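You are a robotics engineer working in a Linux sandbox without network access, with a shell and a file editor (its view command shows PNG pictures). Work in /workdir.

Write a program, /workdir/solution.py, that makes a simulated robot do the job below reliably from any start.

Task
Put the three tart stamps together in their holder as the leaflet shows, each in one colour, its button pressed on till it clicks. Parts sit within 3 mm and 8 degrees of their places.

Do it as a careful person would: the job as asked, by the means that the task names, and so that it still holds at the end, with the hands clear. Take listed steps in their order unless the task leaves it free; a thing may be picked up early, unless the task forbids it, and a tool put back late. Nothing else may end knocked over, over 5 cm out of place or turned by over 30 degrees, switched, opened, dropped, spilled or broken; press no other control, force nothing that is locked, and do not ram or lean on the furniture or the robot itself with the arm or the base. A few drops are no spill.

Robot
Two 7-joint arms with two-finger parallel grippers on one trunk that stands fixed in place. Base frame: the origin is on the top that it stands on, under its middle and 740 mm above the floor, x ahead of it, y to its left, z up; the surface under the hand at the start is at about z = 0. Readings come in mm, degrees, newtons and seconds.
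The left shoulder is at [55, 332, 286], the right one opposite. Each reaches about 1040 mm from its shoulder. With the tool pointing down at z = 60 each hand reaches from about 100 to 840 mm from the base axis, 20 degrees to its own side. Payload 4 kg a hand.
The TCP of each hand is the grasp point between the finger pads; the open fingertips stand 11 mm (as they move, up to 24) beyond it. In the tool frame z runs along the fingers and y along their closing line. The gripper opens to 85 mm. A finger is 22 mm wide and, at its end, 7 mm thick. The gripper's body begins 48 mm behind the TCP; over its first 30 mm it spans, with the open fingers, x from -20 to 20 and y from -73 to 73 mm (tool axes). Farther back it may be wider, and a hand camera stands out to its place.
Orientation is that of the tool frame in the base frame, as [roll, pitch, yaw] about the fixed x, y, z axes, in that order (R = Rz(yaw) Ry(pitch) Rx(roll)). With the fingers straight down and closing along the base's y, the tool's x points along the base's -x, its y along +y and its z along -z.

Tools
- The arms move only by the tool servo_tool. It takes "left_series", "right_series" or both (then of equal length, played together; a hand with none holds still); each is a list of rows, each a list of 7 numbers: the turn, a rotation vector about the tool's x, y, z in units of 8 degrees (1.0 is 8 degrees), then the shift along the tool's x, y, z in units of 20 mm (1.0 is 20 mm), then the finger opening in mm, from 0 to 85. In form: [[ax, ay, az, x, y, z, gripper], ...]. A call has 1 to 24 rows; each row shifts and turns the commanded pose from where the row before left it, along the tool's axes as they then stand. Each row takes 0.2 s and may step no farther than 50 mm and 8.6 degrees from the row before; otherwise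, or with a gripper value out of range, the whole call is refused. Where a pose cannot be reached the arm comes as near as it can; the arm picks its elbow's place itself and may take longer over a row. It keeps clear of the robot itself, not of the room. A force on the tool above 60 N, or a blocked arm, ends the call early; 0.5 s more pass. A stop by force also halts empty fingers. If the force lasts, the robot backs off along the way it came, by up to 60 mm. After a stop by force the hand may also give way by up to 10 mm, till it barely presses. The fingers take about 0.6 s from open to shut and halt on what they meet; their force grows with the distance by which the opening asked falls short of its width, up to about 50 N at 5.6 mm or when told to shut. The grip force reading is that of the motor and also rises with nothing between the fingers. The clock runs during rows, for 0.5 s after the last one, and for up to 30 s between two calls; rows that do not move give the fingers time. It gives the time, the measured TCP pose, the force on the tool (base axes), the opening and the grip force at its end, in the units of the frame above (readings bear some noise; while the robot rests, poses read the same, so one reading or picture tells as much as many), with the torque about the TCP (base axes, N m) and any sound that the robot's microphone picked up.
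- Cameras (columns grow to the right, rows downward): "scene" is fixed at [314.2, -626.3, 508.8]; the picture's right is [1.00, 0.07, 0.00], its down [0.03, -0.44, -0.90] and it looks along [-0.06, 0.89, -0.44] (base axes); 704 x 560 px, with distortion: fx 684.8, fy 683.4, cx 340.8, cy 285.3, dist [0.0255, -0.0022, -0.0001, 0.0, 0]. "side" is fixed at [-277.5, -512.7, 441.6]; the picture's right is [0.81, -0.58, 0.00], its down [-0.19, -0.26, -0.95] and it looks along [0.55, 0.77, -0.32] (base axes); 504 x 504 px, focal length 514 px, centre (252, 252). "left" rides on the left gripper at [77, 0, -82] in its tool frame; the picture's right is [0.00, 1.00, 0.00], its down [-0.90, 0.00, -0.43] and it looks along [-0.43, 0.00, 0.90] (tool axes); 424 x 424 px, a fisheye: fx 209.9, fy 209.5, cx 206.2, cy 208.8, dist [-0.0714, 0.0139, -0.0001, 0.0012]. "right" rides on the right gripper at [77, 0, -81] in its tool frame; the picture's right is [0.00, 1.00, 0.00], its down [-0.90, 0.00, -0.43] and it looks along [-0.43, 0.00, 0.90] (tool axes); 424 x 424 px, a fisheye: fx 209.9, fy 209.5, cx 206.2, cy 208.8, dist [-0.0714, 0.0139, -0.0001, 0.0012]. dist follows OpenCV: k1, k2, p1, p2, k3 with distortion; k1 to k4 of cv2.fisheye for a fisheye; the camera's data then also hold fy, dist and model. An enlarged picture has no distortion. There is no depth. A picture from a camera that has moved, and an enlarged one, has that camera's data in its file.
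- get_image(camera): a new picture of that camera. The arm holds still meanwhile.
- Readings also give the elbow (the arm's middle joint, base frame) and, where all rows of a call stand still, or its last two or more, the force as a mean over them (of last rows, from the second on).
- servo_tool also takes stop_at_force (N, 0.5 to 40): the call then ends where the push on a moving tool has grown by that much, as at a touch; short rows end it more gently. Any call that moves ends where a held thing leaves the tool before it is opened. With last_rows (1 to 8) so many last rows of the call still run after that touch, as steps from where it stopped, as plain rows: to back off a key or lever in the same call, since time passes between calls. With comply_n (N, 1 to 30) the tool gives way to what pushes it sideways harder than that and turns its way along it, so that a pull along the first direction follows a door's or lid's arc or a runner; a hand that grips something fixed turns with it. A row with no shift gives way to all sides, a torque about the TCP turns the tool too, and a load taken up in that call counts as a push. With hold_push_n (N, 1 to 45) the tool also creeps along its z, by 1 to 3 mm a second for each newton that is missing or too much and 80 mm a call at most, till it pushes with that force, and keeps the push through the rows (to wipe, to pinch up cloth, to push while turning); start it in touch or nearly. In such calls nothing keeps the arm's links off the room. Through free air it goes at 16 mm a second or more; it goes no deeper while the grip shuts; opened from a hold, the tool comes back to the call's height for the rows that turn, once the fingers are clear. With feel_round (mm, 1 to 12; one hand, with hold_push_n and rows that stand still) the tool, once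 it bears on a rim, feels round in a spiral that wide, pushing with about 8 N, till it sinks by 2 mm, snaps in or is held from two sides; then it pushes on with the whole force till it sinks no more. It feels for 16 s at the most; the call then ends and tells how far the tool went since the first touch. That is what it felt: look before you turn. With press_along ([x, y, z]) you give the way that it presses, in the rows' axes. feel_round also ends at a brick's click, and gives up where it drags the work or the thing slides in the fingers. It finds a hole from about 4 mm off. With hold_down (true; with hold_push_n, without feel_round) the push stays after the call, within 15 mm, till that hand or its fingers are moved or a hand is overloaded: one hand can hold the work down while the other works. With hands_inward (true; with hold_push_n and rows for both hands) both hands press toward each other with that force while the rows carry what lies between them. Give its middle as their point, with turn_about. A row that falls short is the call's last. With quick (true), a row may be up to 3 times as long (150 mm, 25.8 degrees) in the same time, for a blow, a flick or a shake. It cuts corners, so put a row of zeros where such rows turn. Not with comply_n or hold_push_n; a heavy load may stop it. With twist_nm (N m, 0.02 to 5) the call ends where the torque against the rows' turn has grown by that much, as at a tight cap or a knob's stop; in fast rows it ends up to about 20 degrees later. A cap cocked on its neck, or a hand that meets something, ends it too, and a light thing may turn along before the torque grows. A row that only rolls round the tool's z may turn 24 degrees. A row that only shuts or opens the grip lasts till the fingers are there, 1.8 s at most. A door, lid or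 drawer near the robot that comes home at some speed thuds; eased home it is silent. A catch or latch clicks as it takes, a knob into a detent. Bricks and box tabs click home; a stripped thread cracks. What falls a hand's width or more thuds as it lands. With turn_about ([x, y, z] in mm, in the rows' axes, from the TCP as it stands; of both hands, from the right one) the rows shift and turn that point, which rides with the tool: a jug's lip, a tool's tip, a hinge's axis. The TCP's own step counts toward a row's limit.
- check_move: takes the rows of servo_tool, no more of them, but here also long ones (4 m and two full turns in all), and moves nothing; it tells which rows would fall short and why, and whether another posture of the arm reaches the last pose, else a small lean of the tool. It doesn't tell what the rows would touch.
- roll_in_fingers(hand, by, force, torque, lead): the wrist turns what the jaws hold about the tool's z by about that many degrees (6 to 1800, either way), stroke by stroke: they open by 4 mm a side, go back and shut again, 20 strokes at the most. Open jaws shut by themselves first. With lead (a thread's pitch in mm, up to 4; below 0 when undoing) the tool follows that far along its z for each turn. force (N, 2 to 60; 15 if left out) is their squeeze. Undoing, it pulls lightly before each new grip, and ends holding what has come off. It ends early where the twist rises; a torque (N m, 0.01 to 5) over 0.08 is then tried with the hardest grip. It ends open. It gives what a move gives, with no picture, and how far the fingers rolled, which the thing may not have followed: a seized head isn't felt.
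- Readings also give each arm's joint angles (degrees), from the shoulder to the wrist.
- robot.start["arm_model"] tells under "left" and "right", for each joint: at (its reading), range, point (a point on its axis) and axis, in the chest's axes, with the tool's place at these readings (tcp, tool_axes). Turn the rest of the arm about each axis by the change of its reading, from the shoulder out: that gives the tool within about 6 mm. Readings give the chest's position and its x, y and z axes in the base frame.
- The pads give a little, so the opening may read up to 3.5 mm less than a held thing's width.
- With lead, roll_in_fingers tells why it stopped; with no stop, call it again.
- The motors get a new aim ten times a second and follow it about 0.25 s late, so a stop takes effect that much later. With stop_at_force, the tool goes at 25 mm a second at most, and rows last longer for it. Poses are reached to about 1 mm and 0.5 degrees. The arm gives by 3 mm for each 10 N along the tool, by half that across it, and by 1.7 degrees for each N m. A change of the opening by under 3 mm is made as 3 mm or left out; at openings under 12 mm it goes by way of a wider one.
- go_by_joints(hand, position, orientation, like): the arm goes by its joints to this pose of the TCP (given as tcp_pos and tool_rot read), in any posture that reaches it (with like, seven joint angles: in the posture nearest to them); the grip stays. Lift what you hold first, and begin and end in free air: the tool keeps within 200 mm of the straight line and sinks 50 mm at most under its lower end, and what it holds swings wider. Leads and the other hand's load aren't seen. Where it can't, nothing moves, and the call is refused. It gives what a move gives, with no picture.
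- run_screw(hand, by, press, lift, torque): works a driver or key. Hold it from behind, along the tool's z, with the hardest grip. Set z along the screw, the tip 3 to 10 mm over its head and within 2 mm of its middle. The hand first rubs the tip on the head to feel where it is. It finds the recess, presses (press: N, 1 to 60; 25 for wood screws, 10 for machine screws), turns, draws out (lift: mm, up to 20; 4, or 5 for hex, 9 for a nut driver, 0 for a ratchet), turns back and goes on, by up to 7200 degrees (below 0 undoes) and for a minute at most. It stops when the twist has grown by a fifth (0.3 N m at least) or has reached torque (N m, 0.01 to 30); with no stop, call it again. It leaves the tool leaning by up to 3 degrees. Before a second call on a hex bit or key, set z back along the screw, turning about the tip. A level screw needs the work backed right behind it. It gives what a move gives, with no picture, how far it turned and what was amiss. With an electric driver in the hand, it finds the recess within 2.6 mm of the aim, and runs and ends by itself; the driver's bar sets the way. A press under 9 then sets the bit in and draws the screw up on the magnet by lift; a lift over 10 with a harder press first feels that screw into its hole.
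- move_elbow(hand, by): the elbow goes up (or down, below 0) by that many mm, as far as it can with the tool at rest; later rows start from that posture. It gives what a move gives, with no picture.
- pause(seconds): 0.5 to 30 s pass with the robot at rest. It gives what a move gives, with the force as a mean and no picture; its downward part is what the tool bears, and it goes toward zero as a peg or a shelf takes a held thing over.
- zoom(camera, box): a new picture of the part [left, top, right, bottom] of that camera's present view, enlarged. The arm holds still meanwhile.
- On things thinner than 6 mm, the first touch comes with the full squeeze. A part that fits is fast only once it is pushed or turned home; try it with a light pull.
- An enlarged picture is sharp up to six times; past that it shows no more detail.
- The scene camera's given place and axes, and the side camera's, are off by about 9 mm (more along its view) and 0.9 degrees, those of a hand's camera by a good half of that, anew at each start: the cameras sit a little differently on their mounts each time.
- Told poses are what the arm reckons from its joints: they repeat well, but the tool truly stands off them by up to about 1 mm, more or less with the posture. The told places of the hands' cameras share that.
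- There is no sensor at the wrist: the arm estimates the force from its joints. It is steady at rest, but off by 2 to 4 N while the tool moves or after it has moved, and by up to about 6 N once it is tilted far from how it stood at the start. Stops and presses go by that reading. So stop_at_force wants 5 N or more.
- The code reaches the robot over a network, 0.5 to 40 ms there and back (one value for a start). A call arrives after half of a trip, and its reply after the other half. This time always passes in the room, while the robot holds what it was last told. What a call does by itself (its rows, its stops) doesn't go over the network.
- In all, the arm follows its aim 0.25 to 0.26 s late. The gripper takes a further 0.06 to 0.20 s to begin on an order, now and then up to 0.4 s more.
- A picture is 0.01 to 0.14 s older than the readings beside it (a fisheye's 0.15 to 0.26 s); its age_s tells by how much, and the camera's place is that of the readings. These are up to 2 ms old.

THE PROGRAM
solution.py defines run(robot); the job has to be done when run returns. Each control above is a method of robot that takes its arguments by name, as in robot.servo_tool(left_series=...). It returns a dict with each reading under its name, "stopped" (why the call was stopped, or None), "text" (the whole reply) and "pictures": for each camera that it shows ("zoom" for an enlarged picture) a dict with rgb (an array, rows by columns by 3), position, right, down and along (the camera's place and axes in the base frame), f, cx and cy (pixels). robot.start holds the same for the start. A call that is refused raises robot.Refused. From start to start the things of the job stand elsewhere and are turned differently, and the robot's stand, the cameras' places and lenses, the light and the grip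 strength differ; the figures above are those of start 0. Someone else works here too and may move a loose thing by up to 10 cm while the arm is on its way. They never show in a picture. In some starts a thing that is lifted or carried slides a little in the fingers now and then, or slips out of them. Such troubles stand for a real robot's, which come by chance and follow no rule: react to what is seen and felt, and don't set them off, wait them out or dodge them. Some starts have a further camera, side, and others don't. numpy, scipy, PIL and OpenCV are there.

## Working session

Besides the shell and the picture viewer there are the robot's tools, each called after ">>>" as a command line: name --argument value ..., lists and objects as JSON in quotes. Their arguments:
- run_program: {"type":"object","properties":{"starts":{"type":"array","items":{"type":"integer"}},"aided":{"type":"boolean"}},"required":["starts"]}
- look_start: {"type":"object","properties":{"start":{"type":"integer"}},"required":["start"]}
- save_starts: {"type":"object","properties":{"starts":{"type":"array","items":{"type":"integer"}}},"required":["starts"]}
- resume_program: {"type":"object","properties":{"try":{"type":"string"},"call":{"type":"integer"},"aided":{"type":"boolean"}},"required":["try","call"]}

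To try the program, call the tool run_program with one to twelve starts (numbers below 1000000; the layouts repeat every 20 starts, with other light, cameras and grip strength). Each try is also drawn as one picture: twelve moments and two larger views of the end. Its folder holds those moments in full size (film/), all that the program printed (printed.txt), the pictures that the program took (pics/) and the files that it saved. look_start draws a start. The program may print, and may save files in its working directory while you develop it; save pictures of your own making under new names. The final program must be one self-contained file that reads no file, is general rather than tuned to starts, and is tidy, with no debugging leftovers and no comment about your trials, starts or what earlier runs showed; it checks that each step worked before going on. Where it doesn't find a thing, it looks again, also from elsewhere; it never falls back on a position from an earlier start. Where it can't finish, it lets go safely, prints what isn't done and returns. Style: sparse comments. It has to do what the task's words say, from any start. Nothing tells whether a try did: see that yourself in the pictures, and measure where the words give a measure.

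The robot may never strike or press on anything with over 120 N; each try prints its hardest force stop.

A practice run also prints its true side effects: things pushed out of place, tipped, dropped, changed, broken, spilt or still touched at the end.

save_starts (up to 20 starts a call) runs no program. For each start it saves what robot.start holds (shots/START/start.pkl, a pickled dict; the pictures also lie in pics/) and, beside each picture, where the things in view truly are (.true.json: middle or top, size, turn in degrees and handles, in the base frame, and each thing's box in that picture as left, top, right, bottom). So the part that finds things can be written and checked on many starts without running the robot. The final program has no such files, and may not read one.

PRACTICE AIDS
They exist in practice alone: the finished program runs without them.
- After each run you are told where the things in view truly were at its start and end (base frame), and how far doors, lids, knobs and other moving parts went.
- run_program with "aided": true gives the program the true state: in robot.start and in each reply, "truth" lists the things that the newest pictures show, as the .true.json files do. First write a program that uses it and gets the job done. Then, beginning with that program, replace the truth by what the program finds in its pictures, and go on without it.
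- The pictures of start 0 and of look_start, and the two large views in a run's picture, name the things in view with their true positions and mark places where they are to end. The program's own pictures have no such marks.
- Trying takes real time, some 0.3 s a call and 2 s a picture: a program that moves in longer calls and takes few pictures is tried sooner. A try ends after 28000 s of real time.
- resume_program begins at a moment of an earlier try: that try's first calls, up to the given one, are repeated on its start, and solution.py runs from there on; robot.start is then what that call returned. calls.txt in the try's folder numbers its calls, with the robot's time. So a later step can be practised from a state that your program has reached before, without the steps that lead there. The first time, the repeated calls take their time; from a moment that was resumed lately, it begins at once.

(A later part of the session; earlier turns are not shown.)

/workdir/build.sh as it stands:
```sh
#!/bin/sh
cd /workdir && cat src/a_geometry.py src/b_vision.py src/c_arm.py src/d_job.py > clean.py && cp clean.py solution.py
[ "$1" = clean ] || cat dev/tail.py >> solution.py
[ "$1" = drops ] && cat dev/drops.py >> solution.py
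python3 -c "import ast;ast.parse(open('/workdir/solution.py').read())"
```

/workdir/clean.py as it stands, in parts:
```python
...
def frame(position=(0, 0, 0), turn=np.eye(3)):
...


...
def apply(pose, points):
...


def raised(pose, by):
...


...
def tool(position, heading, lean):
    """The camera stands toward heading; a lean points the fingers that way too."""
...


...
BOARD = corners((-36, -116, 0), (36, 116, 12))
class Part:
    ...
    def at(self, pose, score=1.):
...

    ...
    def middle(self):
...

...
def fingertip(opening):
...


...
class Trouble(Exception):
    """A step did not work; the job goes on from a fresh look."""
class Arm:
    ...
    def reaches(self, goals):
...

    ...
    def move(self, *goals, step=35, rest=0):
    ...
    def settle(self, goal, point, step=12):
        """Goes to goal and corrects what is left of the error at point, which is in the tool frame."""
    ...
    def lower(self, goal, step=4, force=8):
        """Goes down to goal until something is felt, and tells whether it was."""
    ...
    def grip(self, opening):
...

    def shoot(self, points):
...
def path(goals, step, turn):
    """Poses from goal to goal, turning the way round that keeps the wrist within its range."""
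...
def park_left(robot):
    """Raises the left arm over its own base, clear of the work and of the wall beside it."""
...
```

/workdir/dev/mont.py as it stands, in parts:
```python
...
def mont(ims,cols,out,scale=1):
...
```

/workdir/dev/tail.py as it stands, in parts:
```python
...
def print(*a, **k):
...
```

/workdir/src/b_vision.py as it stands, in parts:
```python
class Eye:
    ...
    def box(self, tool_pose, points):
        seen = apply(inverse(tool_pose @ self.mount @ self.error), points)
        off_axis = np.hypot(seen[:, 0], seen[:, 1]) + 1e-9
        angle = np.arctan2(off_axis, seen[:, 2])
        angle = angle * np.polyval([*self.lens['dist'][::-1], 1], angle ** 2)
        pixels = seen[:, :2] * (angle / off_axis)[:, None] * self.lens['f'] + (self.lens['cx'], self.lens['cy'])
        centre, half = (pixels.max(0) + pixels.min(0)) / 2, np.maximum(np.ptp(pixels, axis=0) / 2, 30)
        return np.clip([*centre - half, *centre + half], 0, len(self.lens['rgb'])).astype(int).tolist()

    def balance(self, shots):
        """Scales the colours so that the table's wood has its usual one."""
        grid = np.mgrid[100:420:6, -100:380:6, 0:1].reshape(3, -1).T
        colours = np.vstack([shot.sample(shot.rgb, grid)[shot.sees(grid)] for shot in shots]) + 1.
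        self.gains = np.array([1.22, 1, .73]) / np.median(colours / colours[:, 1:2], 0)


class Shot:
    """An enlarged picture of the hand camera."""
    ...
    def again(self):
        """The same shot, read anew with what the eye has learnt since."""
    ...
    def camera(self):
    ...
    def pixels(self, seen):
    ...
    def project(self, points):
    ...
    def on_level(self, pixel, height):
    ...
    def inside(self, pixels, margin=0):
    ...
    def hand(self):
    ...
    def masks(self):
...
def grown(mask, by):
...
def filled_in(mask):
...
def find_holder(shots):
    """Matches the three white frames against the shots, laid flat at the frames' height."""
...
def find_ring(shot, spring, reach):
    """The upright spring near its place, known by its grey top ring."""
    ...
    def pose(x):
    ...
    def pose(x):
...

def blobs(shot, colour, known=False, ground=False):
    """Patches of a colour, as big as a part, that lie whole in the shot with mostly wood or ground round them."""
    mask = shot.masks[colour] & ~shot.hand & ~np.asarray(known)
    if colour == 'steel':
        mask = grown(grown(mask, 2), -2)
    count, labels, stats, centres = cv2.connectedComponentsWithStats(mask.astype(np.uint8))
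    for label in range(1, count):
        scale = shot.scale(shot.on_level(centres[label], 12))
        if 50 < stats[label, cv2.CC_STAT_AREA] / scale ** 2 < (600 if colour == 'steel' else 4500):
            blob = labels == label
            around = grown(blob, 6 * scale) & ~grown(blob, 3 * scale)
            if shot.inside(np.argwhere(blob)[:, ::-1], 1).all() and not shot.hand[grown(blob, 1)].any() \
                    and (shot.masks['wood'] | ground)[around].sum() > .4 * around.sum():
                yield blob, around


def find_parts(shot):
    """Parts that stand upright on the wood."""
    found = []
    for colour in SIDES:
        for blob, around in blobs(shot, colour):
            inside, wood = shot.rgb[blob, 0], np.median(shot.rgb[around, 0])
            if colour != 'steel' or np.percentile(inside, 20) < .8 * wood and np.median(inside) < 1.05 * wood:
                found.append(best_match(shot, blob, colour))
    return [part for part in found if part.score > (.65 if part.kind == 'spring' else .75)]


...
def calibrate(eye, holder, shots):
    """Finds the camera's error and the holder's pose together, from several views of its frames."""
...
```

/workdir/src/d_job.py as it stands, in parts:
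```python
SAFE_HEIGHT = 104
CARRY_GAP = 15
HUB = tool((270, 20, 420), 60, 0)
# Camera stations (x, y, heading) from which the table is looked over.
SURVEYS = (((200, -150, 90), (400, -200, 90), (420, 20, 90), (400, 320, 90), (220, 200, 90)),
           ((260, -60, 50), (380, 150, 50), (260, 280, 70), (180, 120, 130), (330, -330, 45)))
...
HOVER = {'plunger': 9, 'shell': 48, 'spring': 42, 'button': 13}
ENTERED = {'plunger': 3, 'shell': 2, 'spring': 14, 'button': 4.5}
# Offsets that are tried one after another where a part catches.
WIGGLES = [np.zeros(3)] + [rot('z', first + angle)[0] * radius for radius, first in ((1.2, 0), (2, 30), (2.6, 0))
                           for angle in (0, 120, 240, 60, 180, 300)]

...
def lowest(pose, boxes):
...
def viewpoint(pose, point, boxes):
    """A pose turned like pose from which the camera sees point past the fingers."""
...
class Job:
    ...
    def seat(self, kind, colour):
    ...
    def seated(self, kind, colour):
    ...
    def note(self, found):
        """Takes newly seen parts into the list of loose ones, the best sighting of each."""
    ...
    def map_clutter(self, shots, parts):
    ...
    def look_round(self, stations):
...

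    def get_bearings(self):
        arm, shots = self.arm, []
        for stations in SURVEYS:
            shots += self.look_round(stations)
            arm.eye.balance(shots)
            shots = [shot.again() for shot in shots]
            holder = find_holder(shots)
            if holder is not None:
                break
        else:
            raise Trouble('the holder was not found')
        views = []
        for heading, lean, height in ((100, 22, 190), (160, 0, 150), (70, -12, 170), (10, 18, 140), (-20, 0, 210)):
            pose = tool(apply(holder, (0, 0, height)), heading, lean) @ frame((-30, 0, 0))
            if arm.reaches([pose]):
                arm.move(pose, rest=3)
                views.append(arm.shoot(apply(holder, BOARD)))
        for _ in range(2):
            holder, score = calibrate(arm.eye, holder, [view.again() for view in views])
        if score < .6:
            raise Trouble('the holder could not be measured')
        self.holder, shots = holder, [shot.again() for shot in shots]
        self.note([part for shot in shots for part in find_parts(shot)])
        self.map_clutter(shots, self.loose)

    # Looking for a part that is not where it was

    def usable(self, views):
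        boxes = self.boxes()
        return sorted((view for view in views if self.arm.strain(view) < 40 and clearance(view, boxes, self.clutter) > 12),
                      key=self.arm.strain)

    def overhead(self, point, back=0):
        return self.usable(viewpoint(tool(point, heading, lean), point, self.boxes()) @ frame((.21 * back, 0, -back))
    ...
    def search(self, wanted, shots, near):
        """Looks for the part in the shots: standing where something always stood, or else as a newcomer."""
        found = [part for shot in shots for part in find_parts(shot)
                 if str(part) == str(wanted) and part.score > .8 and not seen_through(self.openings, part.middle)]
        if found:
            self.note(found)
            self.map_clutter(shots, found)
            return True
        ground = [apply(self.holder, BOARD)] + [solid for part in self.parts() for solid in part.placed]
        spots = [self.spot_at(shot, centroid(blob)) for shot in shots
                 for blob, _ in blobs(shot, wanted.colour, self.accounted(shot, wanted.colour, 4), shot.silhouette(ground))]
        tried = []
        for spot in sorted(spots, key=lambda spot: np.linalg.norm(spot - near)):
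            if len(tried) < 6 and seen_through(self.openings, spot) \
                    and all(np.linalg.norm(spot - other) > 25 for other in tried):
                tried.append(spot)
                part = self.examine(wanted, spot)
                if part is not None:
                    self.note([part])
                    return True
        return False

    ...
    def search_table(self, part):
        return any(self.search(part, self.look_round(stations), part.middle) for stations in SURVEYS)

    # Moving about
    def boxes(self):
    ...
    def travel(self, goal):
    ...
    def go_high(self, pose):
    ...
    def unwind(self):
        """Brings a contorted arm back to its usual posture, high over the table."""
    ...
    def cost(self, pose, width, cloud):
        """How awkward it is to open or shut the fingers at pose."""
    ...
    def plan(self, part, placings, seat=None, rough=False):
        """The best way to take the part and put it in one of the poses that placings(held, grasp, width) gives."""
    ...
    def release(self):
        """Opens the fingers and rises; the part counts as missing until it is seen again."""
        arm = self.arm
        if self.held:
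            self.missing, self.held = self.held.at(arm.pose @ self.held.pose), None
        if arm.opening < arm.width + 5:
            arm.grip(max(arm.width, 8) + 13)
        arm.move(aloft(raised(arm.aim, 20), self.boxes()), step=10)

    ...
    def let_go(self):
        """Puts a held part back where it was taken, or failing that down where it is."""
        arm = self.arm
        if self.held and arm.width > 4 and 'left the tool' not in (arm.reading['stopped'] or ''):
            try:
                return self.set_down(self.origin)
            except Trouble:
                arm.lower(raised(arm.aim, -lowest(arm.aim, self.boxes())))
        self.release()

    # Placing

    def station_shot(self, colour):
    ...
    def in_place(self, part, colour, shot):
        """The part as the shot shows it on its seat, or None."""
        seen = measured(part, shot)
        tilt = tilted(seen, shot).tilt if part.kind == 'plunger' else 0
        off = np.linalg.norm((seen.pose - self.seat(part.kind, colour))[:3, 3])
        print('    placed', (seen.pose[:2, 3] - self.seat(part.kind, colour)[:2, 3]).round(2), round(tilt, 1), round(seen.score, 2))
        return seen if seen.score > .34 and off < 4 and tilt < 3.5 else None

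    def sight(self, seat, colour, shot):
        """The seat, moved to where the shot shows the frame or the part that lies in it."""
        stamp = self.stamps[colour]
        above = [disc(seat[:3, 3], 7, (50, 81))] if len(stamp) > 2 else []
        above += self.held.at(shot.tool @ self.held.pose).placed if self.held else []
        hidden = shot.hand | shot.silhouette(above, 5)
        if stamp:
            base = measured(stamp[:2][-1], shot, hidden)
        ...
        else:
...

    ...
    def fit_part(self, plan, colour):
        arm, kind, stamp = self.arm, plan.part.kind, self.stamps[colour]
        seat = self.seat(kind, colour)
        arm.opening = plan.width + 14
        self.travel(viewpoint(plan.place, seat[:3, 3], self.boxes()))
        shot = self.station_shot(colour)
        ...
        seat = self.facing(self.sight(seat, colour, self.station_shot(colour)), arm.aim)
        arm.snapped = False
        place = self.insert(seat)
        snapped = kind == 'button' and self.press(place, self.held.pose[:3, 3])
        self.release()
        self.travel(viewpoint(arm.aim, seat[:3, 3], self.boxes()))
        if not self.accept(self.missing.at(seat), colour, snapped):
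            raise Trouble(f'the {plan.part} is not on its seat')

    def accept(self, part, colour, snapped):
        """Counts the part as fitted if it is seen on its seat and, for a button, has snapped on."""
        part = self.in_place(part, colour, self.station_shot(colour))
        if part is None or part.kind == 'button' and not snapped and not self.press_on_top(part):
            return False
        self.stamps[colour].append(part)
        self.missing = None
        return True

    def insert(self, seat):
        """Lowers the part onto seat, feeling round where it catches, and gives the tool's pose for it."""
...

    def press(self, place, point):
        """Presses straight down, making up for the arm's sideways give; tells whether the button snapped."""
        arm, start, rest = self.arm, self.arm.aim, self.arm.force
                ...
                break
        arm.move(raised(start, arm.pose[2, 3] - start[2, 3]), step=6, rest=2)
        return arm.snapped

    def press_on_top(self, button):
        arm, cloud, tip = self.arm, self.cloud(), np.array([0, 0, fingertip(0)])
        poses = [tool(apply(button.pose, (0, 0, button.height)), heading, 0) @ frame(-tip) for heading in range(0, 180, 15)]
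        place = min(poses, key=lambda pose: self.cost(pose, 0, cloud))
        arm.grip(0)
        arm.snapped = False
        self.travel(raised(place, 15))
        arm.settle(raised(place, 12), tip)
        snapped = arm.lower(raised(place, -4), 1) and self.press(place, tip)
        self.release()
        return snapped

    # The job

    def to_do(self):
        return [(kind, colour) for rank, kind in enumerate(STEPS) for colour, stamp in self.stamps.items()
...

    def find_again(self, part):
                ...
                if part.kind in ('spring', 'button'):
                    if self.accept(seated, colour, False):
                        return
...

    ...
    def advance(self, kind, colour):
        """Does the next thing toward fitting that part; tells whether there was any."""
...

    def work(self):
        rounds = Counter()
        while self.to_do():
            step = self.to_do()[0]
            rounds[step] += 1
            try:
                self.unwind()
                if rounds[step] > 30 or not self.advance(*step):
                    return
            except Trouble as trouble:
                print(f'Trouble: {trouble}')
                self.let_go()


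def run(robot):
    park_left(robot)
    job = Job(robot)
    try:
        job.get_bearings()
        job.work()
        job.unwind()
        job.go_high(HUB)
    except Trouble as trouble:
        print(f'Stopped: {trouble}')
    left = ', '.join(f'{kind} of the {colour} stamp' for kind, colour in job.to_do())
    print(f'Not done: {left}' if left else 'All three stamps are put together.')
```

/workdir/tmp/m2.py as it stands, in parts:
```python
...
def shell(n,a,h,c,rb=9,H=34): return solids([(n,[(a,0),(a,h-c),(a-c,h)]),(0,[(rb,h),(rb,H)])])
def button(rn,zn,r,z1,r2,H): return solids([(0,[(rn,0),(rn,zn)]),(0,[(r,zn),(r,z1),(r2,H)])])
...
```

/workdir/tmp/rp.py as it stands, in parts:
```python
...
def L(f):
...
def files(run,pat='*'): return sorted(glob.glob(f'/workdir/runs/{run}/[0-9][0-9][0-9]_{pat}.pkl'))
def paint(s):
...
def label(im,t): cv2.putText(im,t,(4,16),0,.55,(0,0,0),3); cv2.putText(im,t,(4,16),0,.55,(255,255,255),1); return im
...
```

View /workdir/tmp/a.png

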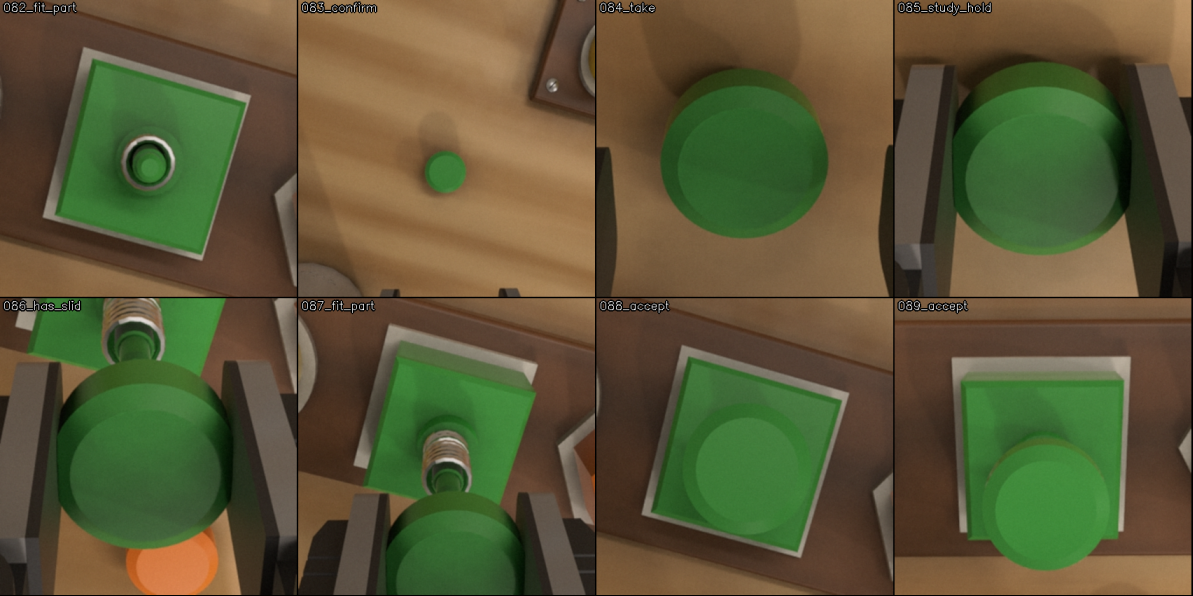

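```bash
cd /workdir/tmp && grep -v "check:" ../runs/023_start75/log.txt | sed -n '1,4p;50,75p' | cut -c1-420; ls ../runs/023_start75/*.pkl | sed -n '50,100p' | xargs -n1 basename | sed 's/.pkl//' | tr '\n' ' '; cat > t3.py <<'E'
exec(open('rp.py').read().split("if __name__")[0])
run='023_start75'
ims=[]
for n in (0,1,8,9):
    d,s=L(files(run)[n]); s=Shot(d['picture'],L(files(run)[16])[1].eye,85); ims.append(label(s.rgb[...,::-1].copy(),str(n))); ims.append(paint(s))
    print(n,s.project(np.array([63,145,17.])).round(),[(str(p),p.middle[:2].round(),round(p.score,2)) for p in find_parts(s) if p.colour=='orange'])
mont(ims,4,'a.png',.8)
E
python3 t3.py
```

```text
  holder [200.08 190.15] 0.2 eye [4.9  0.23 1.59] [-0.31  0.56 -0.35]
  stock [('steel spring', [184.0, 435.0], 0.79), ('steel spring', [349.0, 385.0], 0.83), ('steel spring', [129.0, 218.0], 0.84), ('green button', [-7.0, 246.0], 0.89), ('green plunger', [265.0, 399.0], 0.94), ('yellow plunger', [84.0, 244.0], 0.95), ('green shell', [309.0, 190.0], 0.95), ('orange plunger', [280.0, 318.0], 0.96), ('yellow shell', [279.0, -30.0], 0.97), ('yellow button', [313.0, 461.0], 0.97), ('orange
  !! parts found 11
  == yellow plunger call 44 shot 15 at [ 84.12 243.62  34.5 ] seat heading -30 -> -9 lean -20 -> -20 z 63
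    placed [-0.46  0.16] 0.6 0.49
    sight [-0.46  0.16] 0.3 0.49
    confirm [309.86 189.35  17.  ] 43.7 0.61
    take [310.17 189.48] 43.6 0.72
    settle [-0.47  0.12  0.3 ] call 195
    study [ 0.39 -0.07 -0.2 ] 0.68
    hold [-0.07 -0.02  0.08] 0.09 0.71 0.66
    sight [-0.83  0.23] -0.4 0.56
    settle [-0.31 -0.03  0.2 ] call 205
    touch True 0.2 [0. 0.] [0.49 0.17] [ 2.4 -0.2  4.2]
    placed [-1.07  0.77] 0 0.62
    examine [200.3  65.6  24.6] 25 -150 0.03 4
    examine [200.1  75.1  17. ] 0 65 -0.16 3
Trouble: there is no free way for the hand
    contorted [151, -54, 80, 137, 48, 52, 29]
    swing True [60, 13, 2, 70, 0, 96, 2] call 506
    examine [198.4  74.6  17. ] 0 114 -0.12 2
    examine [215.3 274.8  22.2] 95 73 -0.83 4
  == orange shell call 593 shot 104 at [ 63.3  145.97  17.  ] seat heading 65 -> 90 lean 0 -> 0 z 29
    placed [-0.65 -0.27] 0.3 0.57
    sight [-0.65 -0.27] -0.1 0.57
    confirm [ 63.16 145.48  17.  ] 36.4 0.63
    take [ 63.51 145.61] 36.0 0.62
    settle [0.52 0.66 0.5 ] call 608
    study [-0.02 -0.71  0.08] 0.65
    hold [ 0.01 -0.02 -0.01] 0.06 0.68 0.61
049_accept 050_look_round 051_look_round 052_look_round 053_look_round 054_look_round 055_look_round 056_examine 057_examine 058_examine 059_examine 060_examine 061_examine 062_examine 063_examine 064_examine 065_examine 066_examine 067_examine 068_examine 069_examine 070_look_round 071_look_round 072_look_round 073_look_round 074_look_round 075_look_round 076_look_round 077_look_round 078_look_round 079_look_round 080_examine 081_examine 082_examine 083_examine 084_examine 085_examine 086_examine 087_examine 088_examine 089_examine 090_examine 091_examine 092_examine 093_examine 094_look_round 095_look_round 096_look_round 097_look_round 098_look_round 099_look_round 0 [234.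 -19.] []
1 [-106.  -21.] [('orange button', array([365.,  -8.]), np.float64(0.96))]
8 [211. 350.] []
9 [-129.  350.] [('orange plunger', array([280., 318.]), np.float64(0.96))]
```

View /workdir/tmp/a.png

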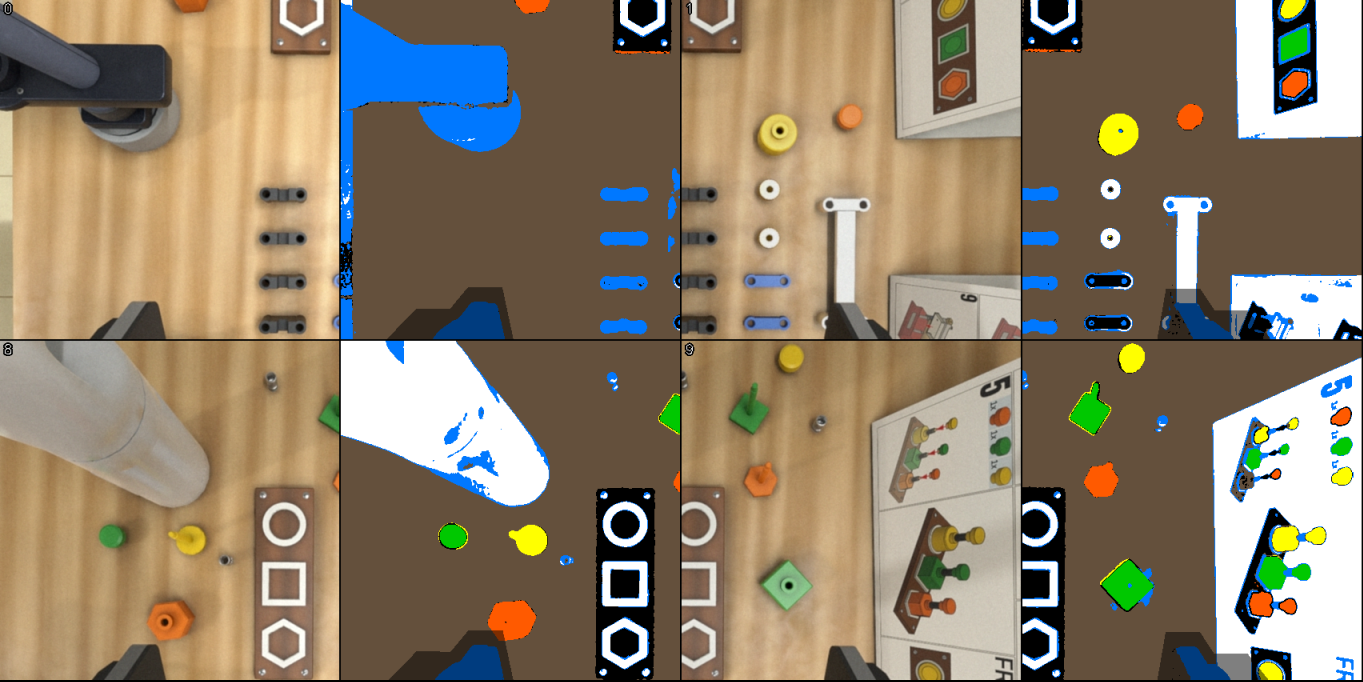

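```bash
cd /workdir && python3 - <<'E'
p='src/b_vision.py'; s=open(p).read()
old=s[s.index("def blobs("):s.index("def find_parts(")]
new='''def blobs(shot, colour, known=False, ground=False):
    """Patches of a colour, as big as a part, that lie whole in the shot with mostly wood or ground round them."""
    mask, steel = shot.masks[colour] & ~np.asarray(known), colour == 'steel'
    if steel:
        mask = grown(grown(mask & ~shot.hand, 2), -2)
    count, labels, stats, centres = cv2.connectedComponentsWithStats(mask.astype(np.uint8))
    for label in range(1, count):
        scale = shot.scale(shot.on_level(centres[label], 12))
        if 50 < stats[label, cv2.CC_STAT_AREA] / scale ** 2 < (600 if steel else 4500):
            blob = labels == label
            around = grown(blob, 6 * scale) & ~grown(blob, 3 * scale)
            whole = shot.inside(np.argwhere(blob)[:, ::-1], 1).all() and shot.hand[grown(blob, 1)].mean() <= .08 * (not steel)
            thick = steel or grown(filled_in(blob), -4 * scale).any()
            if whole and thick and (shot.masks['wood'] | ground)[around].mean() > .4:
                yield blob, around


'''
s=s.replace(old,new)
open(p,'w').write(s)

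p='src/d_job.py'; s=open(p).read()
s=s.replace("""ENTERED = {'plunger': 3, 'shell': 2, 'spring': 14, 'button': 4.5}
""","""ENTERED = {'plunger': 3, 'shell': 2, 'spring': 14, 'button': 4.5}
# The score from which a part counts as seen on its seat; a button shows faintly against its shell.
PLAIN = {'plunger': .25, 'shell': .38, 'spring': .5, 'button': .12}
""")
old=s[s.index("        print('    placed'"):s.index("    def sight(self")]
new='''        bare = part.kind == 'button' and find_ring(shot, self.seated('spring', colour), 3).score > .4
        print('    placed', (seen.pose[:2, 3] - self.seat(part.kind, colour)[:2, 3]).round(2), round(tilt, 1), round(seen.score, 2))
        return seen if seen.score > PLAIN[part.kind] and off < 4 and tilt < 3.5 and not bare else None

'''
s=s.replace(old,new)
old=s[s.index("    def accept(self"):s.index("    def insert(self")]
new='''    def accept(self, part, colour, snapped):
        """Counts the part as fitted if it is seen on its seat; a button must have snapped on."""
        seen = self.in_place(part, colour, self.station_shot(colour))
        if not snapped and (seen is None or part.kind == 'button' and not self.press_on_top(seen)):
            return False
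        self.stamps[colour].append(seen or part)
        self.missing = None
        return True

'''
s=s.replace(old,new)
s=s.replace("""        return any(self.search(part, self.look_round(stations), part.middle) for stations in SURVEYS)
""","""        return self.search(part, self.look_round(sum(SURVEYS, ())), part.middle)
""")
s=s.replace("if len(tried) < 6 and seen_through","if len(tried) < 10 and seen_through")
open(p,'w').write(s)
E
cd tmp && cat > t4.py <<'E'
exec(open('rp.py').read().split("if __name__")[0])
from multiprocessing import Pool
runs=[os.path.basename(d) for p in ('016*','017*','018*','020*','021*','022*','023*') for d in sorted(glob.glob('/workdir/runs/'+p))]
def one(run):
    F=files(run); d,s=L([f for f in F if 'fit_part' in f][0])
    job=Job.__new__(Job); job.loose=[]; job.stamps={}
    S=[Shot(L(f)[0]['picture'],s.eye,85) for f in F[:12] if 'look_round' in f]
    found=[p for q in S for p in find_parts(q)]
    job.note(found)
    truth=[t for t in L(F[0])[0]['truth'] or []]
    from collections import Counter
    c=Counter(str(p) for p in job.loose)
    seen=[sum(np.linalg.norm(q.middle-p.middle)<12 for q in found) for p in job.loose]
    return run[4:],len(job.loose),c['steel spring'],'once:',sum(x==1 for x in seen),'min %.2f'%min(p.score for p in job.loose)
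for r in Pool(2).map(one,runs): print(*r,end=' | ')
E
python3 t4.py
```

```text
multiprocessing.pool.RemoteTraceback: 
"""
Traceback (most recent call last):
  File "/workdir/tmp/t4.py", line 5, in one
    F=files(run); d,s=L([f for f in F if 'fit_part' in f][0])
                        ~~~~~~~~~~~~~~~~~~~~~~~~~~~~~~~~~^^^
IndexError: list index out of range
"""

The above exception was the direct cause of the following exception:

Traceback (most recent call last):
  File "/workdir/tmp/t4.py", line 15, in <module>
    for r in Pool(2).map(one,runs): print(*r,end=' | ')
             ~~~~~~~~~~~^^^^^^^^^^
IndexError: list index out of range
```

```bash
cd /workdir/tmp && sed -i "s/d,s=L(\[f for f in F if 'fit_part' in f\]\[0\])/d,s=L(F[17])/" t4.py && python3 t4.py
```

```text
start40 12 3 once: 2 min 0.84 | start58 12 3 once: 1 min 0.84 | start47 12 3 once: 2 min 0.88 | start58 12 3 once: 1 min 0.81 | start45 12 3 once: 1 min 0.88 | start46 12 3 once: 1 min 0.87 | start48 12 3 once: 0 min 0.90 | start61 12 3 once: 0 min 0.85 | start69 12 3 once: 0 min 0.91 | start71 12 3 once: 0 min 0.90 | start73 12 3 once: 0 min 0.90 | start62 12 3 once: 1 min 0.94 | start63 12 3 once: 0 min 0.82 | start64 12 3 once: 0 min 0.89 | start70 12 3 once: 1 min 0.86 | start72 13 4 once: 1 min 0.75 | start74 12 3 once: 0 min 0.88 | start75 12 3 once: 3 min 0.79 | start76 12 3 once: 0 min 0.89 | start77 12 3 once: 0 min 0.87 | start79 12 3 once: 2 min 0.92 | 
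```

```bash
cd /workdir && python3 - <<'E'
p='src/b_vision.py'; s=open(p).read()
old=s[s.index("        centre, half = (pixels.max(0)"):s.index("    def balance(")]
new='''        size, half = len(self.lens['rgb']), np.maximum(np.ptp(pixels, axis=0) / 2, 30)
        centre = np.clip((pixels.max(0) + pixels.min(0)) / 2, 15, size - 15)
        return np.clip([*centre - half, *centre + half], 0, size).astype(int).tolist()

'''
s=s.replace(old,new)
open(p,'w').write(s)

p='src/d_job.py'; s=open(p).read()
old=s[s.index("    def get_bearings(self):"):s.index("    # Looking for a part that")]
new='''    def measure_holder(self, holder):
        """The holder's pose from close by, or None; this also calibrates the camera."""
        arm, views, score = self.arm, [], 0
        for heading, lean, height in ((100, 22, 190), (160, 0, 150), (70, -12, 170), (10, 18, 140), (-20, 0, 210)):
            pose = tool(apply(holder, (0, 0, height)), heading, lean) @ frame((-30, 0, 0))
            if arm.reaches([pose]):
                arm.move(pose, rest=3)
                views.append(arm.shoot(apply(holder, BOARD)))
        for _ in range(2 if views else 0):
            holder, score = calibrate(arm.eye, holder, views)
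        return holder if score > .6 else None

    def get_bearings(self):
        eye, shots = self.arm.eye, []
        for stations in SURVEYS:
            shots += self.look_round(stations)
            eye.error = np.eye(4)
            eye.balance(shots)
            shots = [shot.again() for shot in shots]
            holder = find_holder(shots)
            self.holder = None if holder is None else self.measure_holder(holder)
            if self.holder is not None:
                shots = [shot.again() for shot in shots]
                self.note([part for shot in shots for part in find_parts(shot)])
                return self.map_clutter(shots, self.loose)
        raise Trouble('the holder was not found')

'''
s=s.replace(old,new)
s=s.replace("""        if arm.opening < arm.width + 5:
            arm.grip(max(arm.width, 8) + 13)""","""        if arm.opening == 0:
            arm.grip(max(arm.width, 8) + 13)""")
s=s.replace("""                arm.lower(raised(arm.aim, -lowest(arm.aim, self.boxes())))
        self.release()
""","""                arm.lower(raised(arm.aim, -lowest(arm.aim, self.boxes())))
        if self.held or arm.opening == 0 or lowest(arm.aim, self.boxes()) < SAFE_HEIGHT - 5:
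            self.release()
""")
s=s.replace("""        arm.snapped = False
        place = self.insert(seat)
        snapped = kind == 'button' and self.press(place, self.held.pose[:3, 3])
        self.release()
        self.travel(viewpoint(arm.aim, seat[:3, 3], self.boxes()))
        if not self.accept(self.missing.at(seat), colour, snapped):
""","""        place = self.insert(seat)
        if kind == 'button':
            self.press(place, self.held.pose[:3, 3])
        self.release()
        self.travel(viewpoint(arm.aim, seat[:3, 3], self.boxes()))
        if not self.accept(self.missing.at(seat), colour):
""")
s=s.replace("""        seat = self.seat(kind, colour)
        arm.opening = plan.width + 14
""","""        seat = self.seat(kind, colour)
        arm.opening, arm.snapped = min(plan.width + 14, 85), False
""")
old=s[s.index("    def accept(self"):s.index("    def insert(self")]
new='''    def accept(self, part, colour):
        """Counts the part as fitted if it is seen on its seat or, for a button, once it has snapped on."""
        fitted = seen = self.in_place(part, colour, self.station_shot(colour))
        if part.kind == 'button':
            fitted = self.arm.snapped or seen and self.press_on_top(seen)
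        if fitted:
            self.stamps[colour].append(seen or part)
            self.missing, self.arm.snapped = None, False
        return fitted

'''
s=s.replace(old,new)
s=s.replace('''making up for the arm's sideways give; tells whether the button snapped."""''','''making up for the arm's sideways give, till the button snaps."""''')
s=s.replace("""step=6, rest=2)
        return arm.snapped
""","""step=6, rest=2)
""")
old=s[s.index("    def press_on_top(self"):s.index("    # The job")]
new='''    def press_on_top(self, button):
        """Presses a button with the shut fingers. It is on if it snaps, or bears the whole push at its full depth."""
        arm, cloud, tip = self.arm, self.cloud(), np.array([0, 0, fingertip(0)])
        poses = [tool(apply(button.pose, (0, 0, button.height)), heading, 0) @ frame(-tip) for heading in range(0, 180, 15)]
        place = min(poses, key=lambda pose: self.cost(pose, 0, cloud))
        arm.grip(0)
        self.travel(raised(place, 15))
        arm.settle(raised(place, 12), tip)
        if arm.lower(raised(place, -4), 1):
            self.press(place, tip)
        home = arm.snapped or abs(arm.pose[2, 3] - place[2, 3]) < 2
        self.release()
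        return home

'''
s=s.replace(old,new)
s=s.replace("if self.accept(seated, colour, False):","if self.accept(seated, colour):")
old=s[s.index("    def work(self):"):]
new='''    def work(self):
        rounds = Counter()
        while self.to_do() and rounds[self.to_do()[0]] < ROUNDS:
            step = self.to_do()[0]
            rounds[step] += 1
            try:
                self.let_go()
                self.unwind()
                if not self.advance(*step):
                    return
            except Trouble as trouble:
                print(f'Trouble: {trouble}')

    def withdraw(self):
        self.let_go()
        self.unwind()
        self.go_high(HUB)


def run(robot):
    park_left(robot)
    job = Job(robot)
    for stages in ((job.get_bearings, job.work), (job.withdraw,)):
        try:
            for stage in stages:
                stage()
        except (Trouble, robot.Refused) as trouble:
            print(f'Stopped: {trouble}')
    left = ', '.join(f'{kind} of the {colour} stamp' for kind, colour in job.to_do())
    print(f'Not done: {left}' if left else 'All three stamps are put together.')
'''
s=s.replace(old,new)
s=s.replace("CARRY_GAP = 15\n","CARRY_GAP = 15\nROUNDS = 30\n")
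open(p,'w').write(s)
E
grep -h "placed" runs/02[23]*/log.txt | awk '{print $(NF-1)}' | sort -n | tail -5 | tr '\n' ' '; grep -n "snapped" src/*.py | cut -c1-150; ./build.sh
```

```text
0.7 0.7 0.7 0.7 1.4 src/c_arm.py:12:        self.aim, self.opening, self.snapped = self.pose, 85., False
src/c_arm.py:57:        self.snapped |= any('snap' in line or 'click' in line for line in self.reading['text'].splitlines()
src/d_job.py:605:        arm.opening, arm.snapped = min(plan.width + 14, 85), False
src/d_job.py:625:        """Counts the part as fitted if it is seen on its seat or, for a button, once it has snapped on."""
src/d_job.py:628:            fitted = self.arm.snapped or seen and self.press_on_top(seen)
src/d_job.py:631:            self.missing, self.arm.snapped = None, False
src/d_job.py:656:        while not arm.snapped:
src/d_job.py:659:            print('      press', (apply(arm.pose, point) - apply(place, point)).round(1), arm.force, arm.snapped)
src/d_job.py:677:        home = arm.snapped or abs(arm.pose[2, 3] - place[2, 3]) < 2
```

```bash
cd /workdir && python3 - <<'E'
p='src/d_job.py'; s=open(p).read()
s=s.replace("if self.held and arm.width > 4 and 'left the tool' not in","if self.held and arm.width > 4 and not arm.snapped and 'left the tool' not in")
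open(p,'w').write(s)
E
./build.sh
```

```text
(no output)
```

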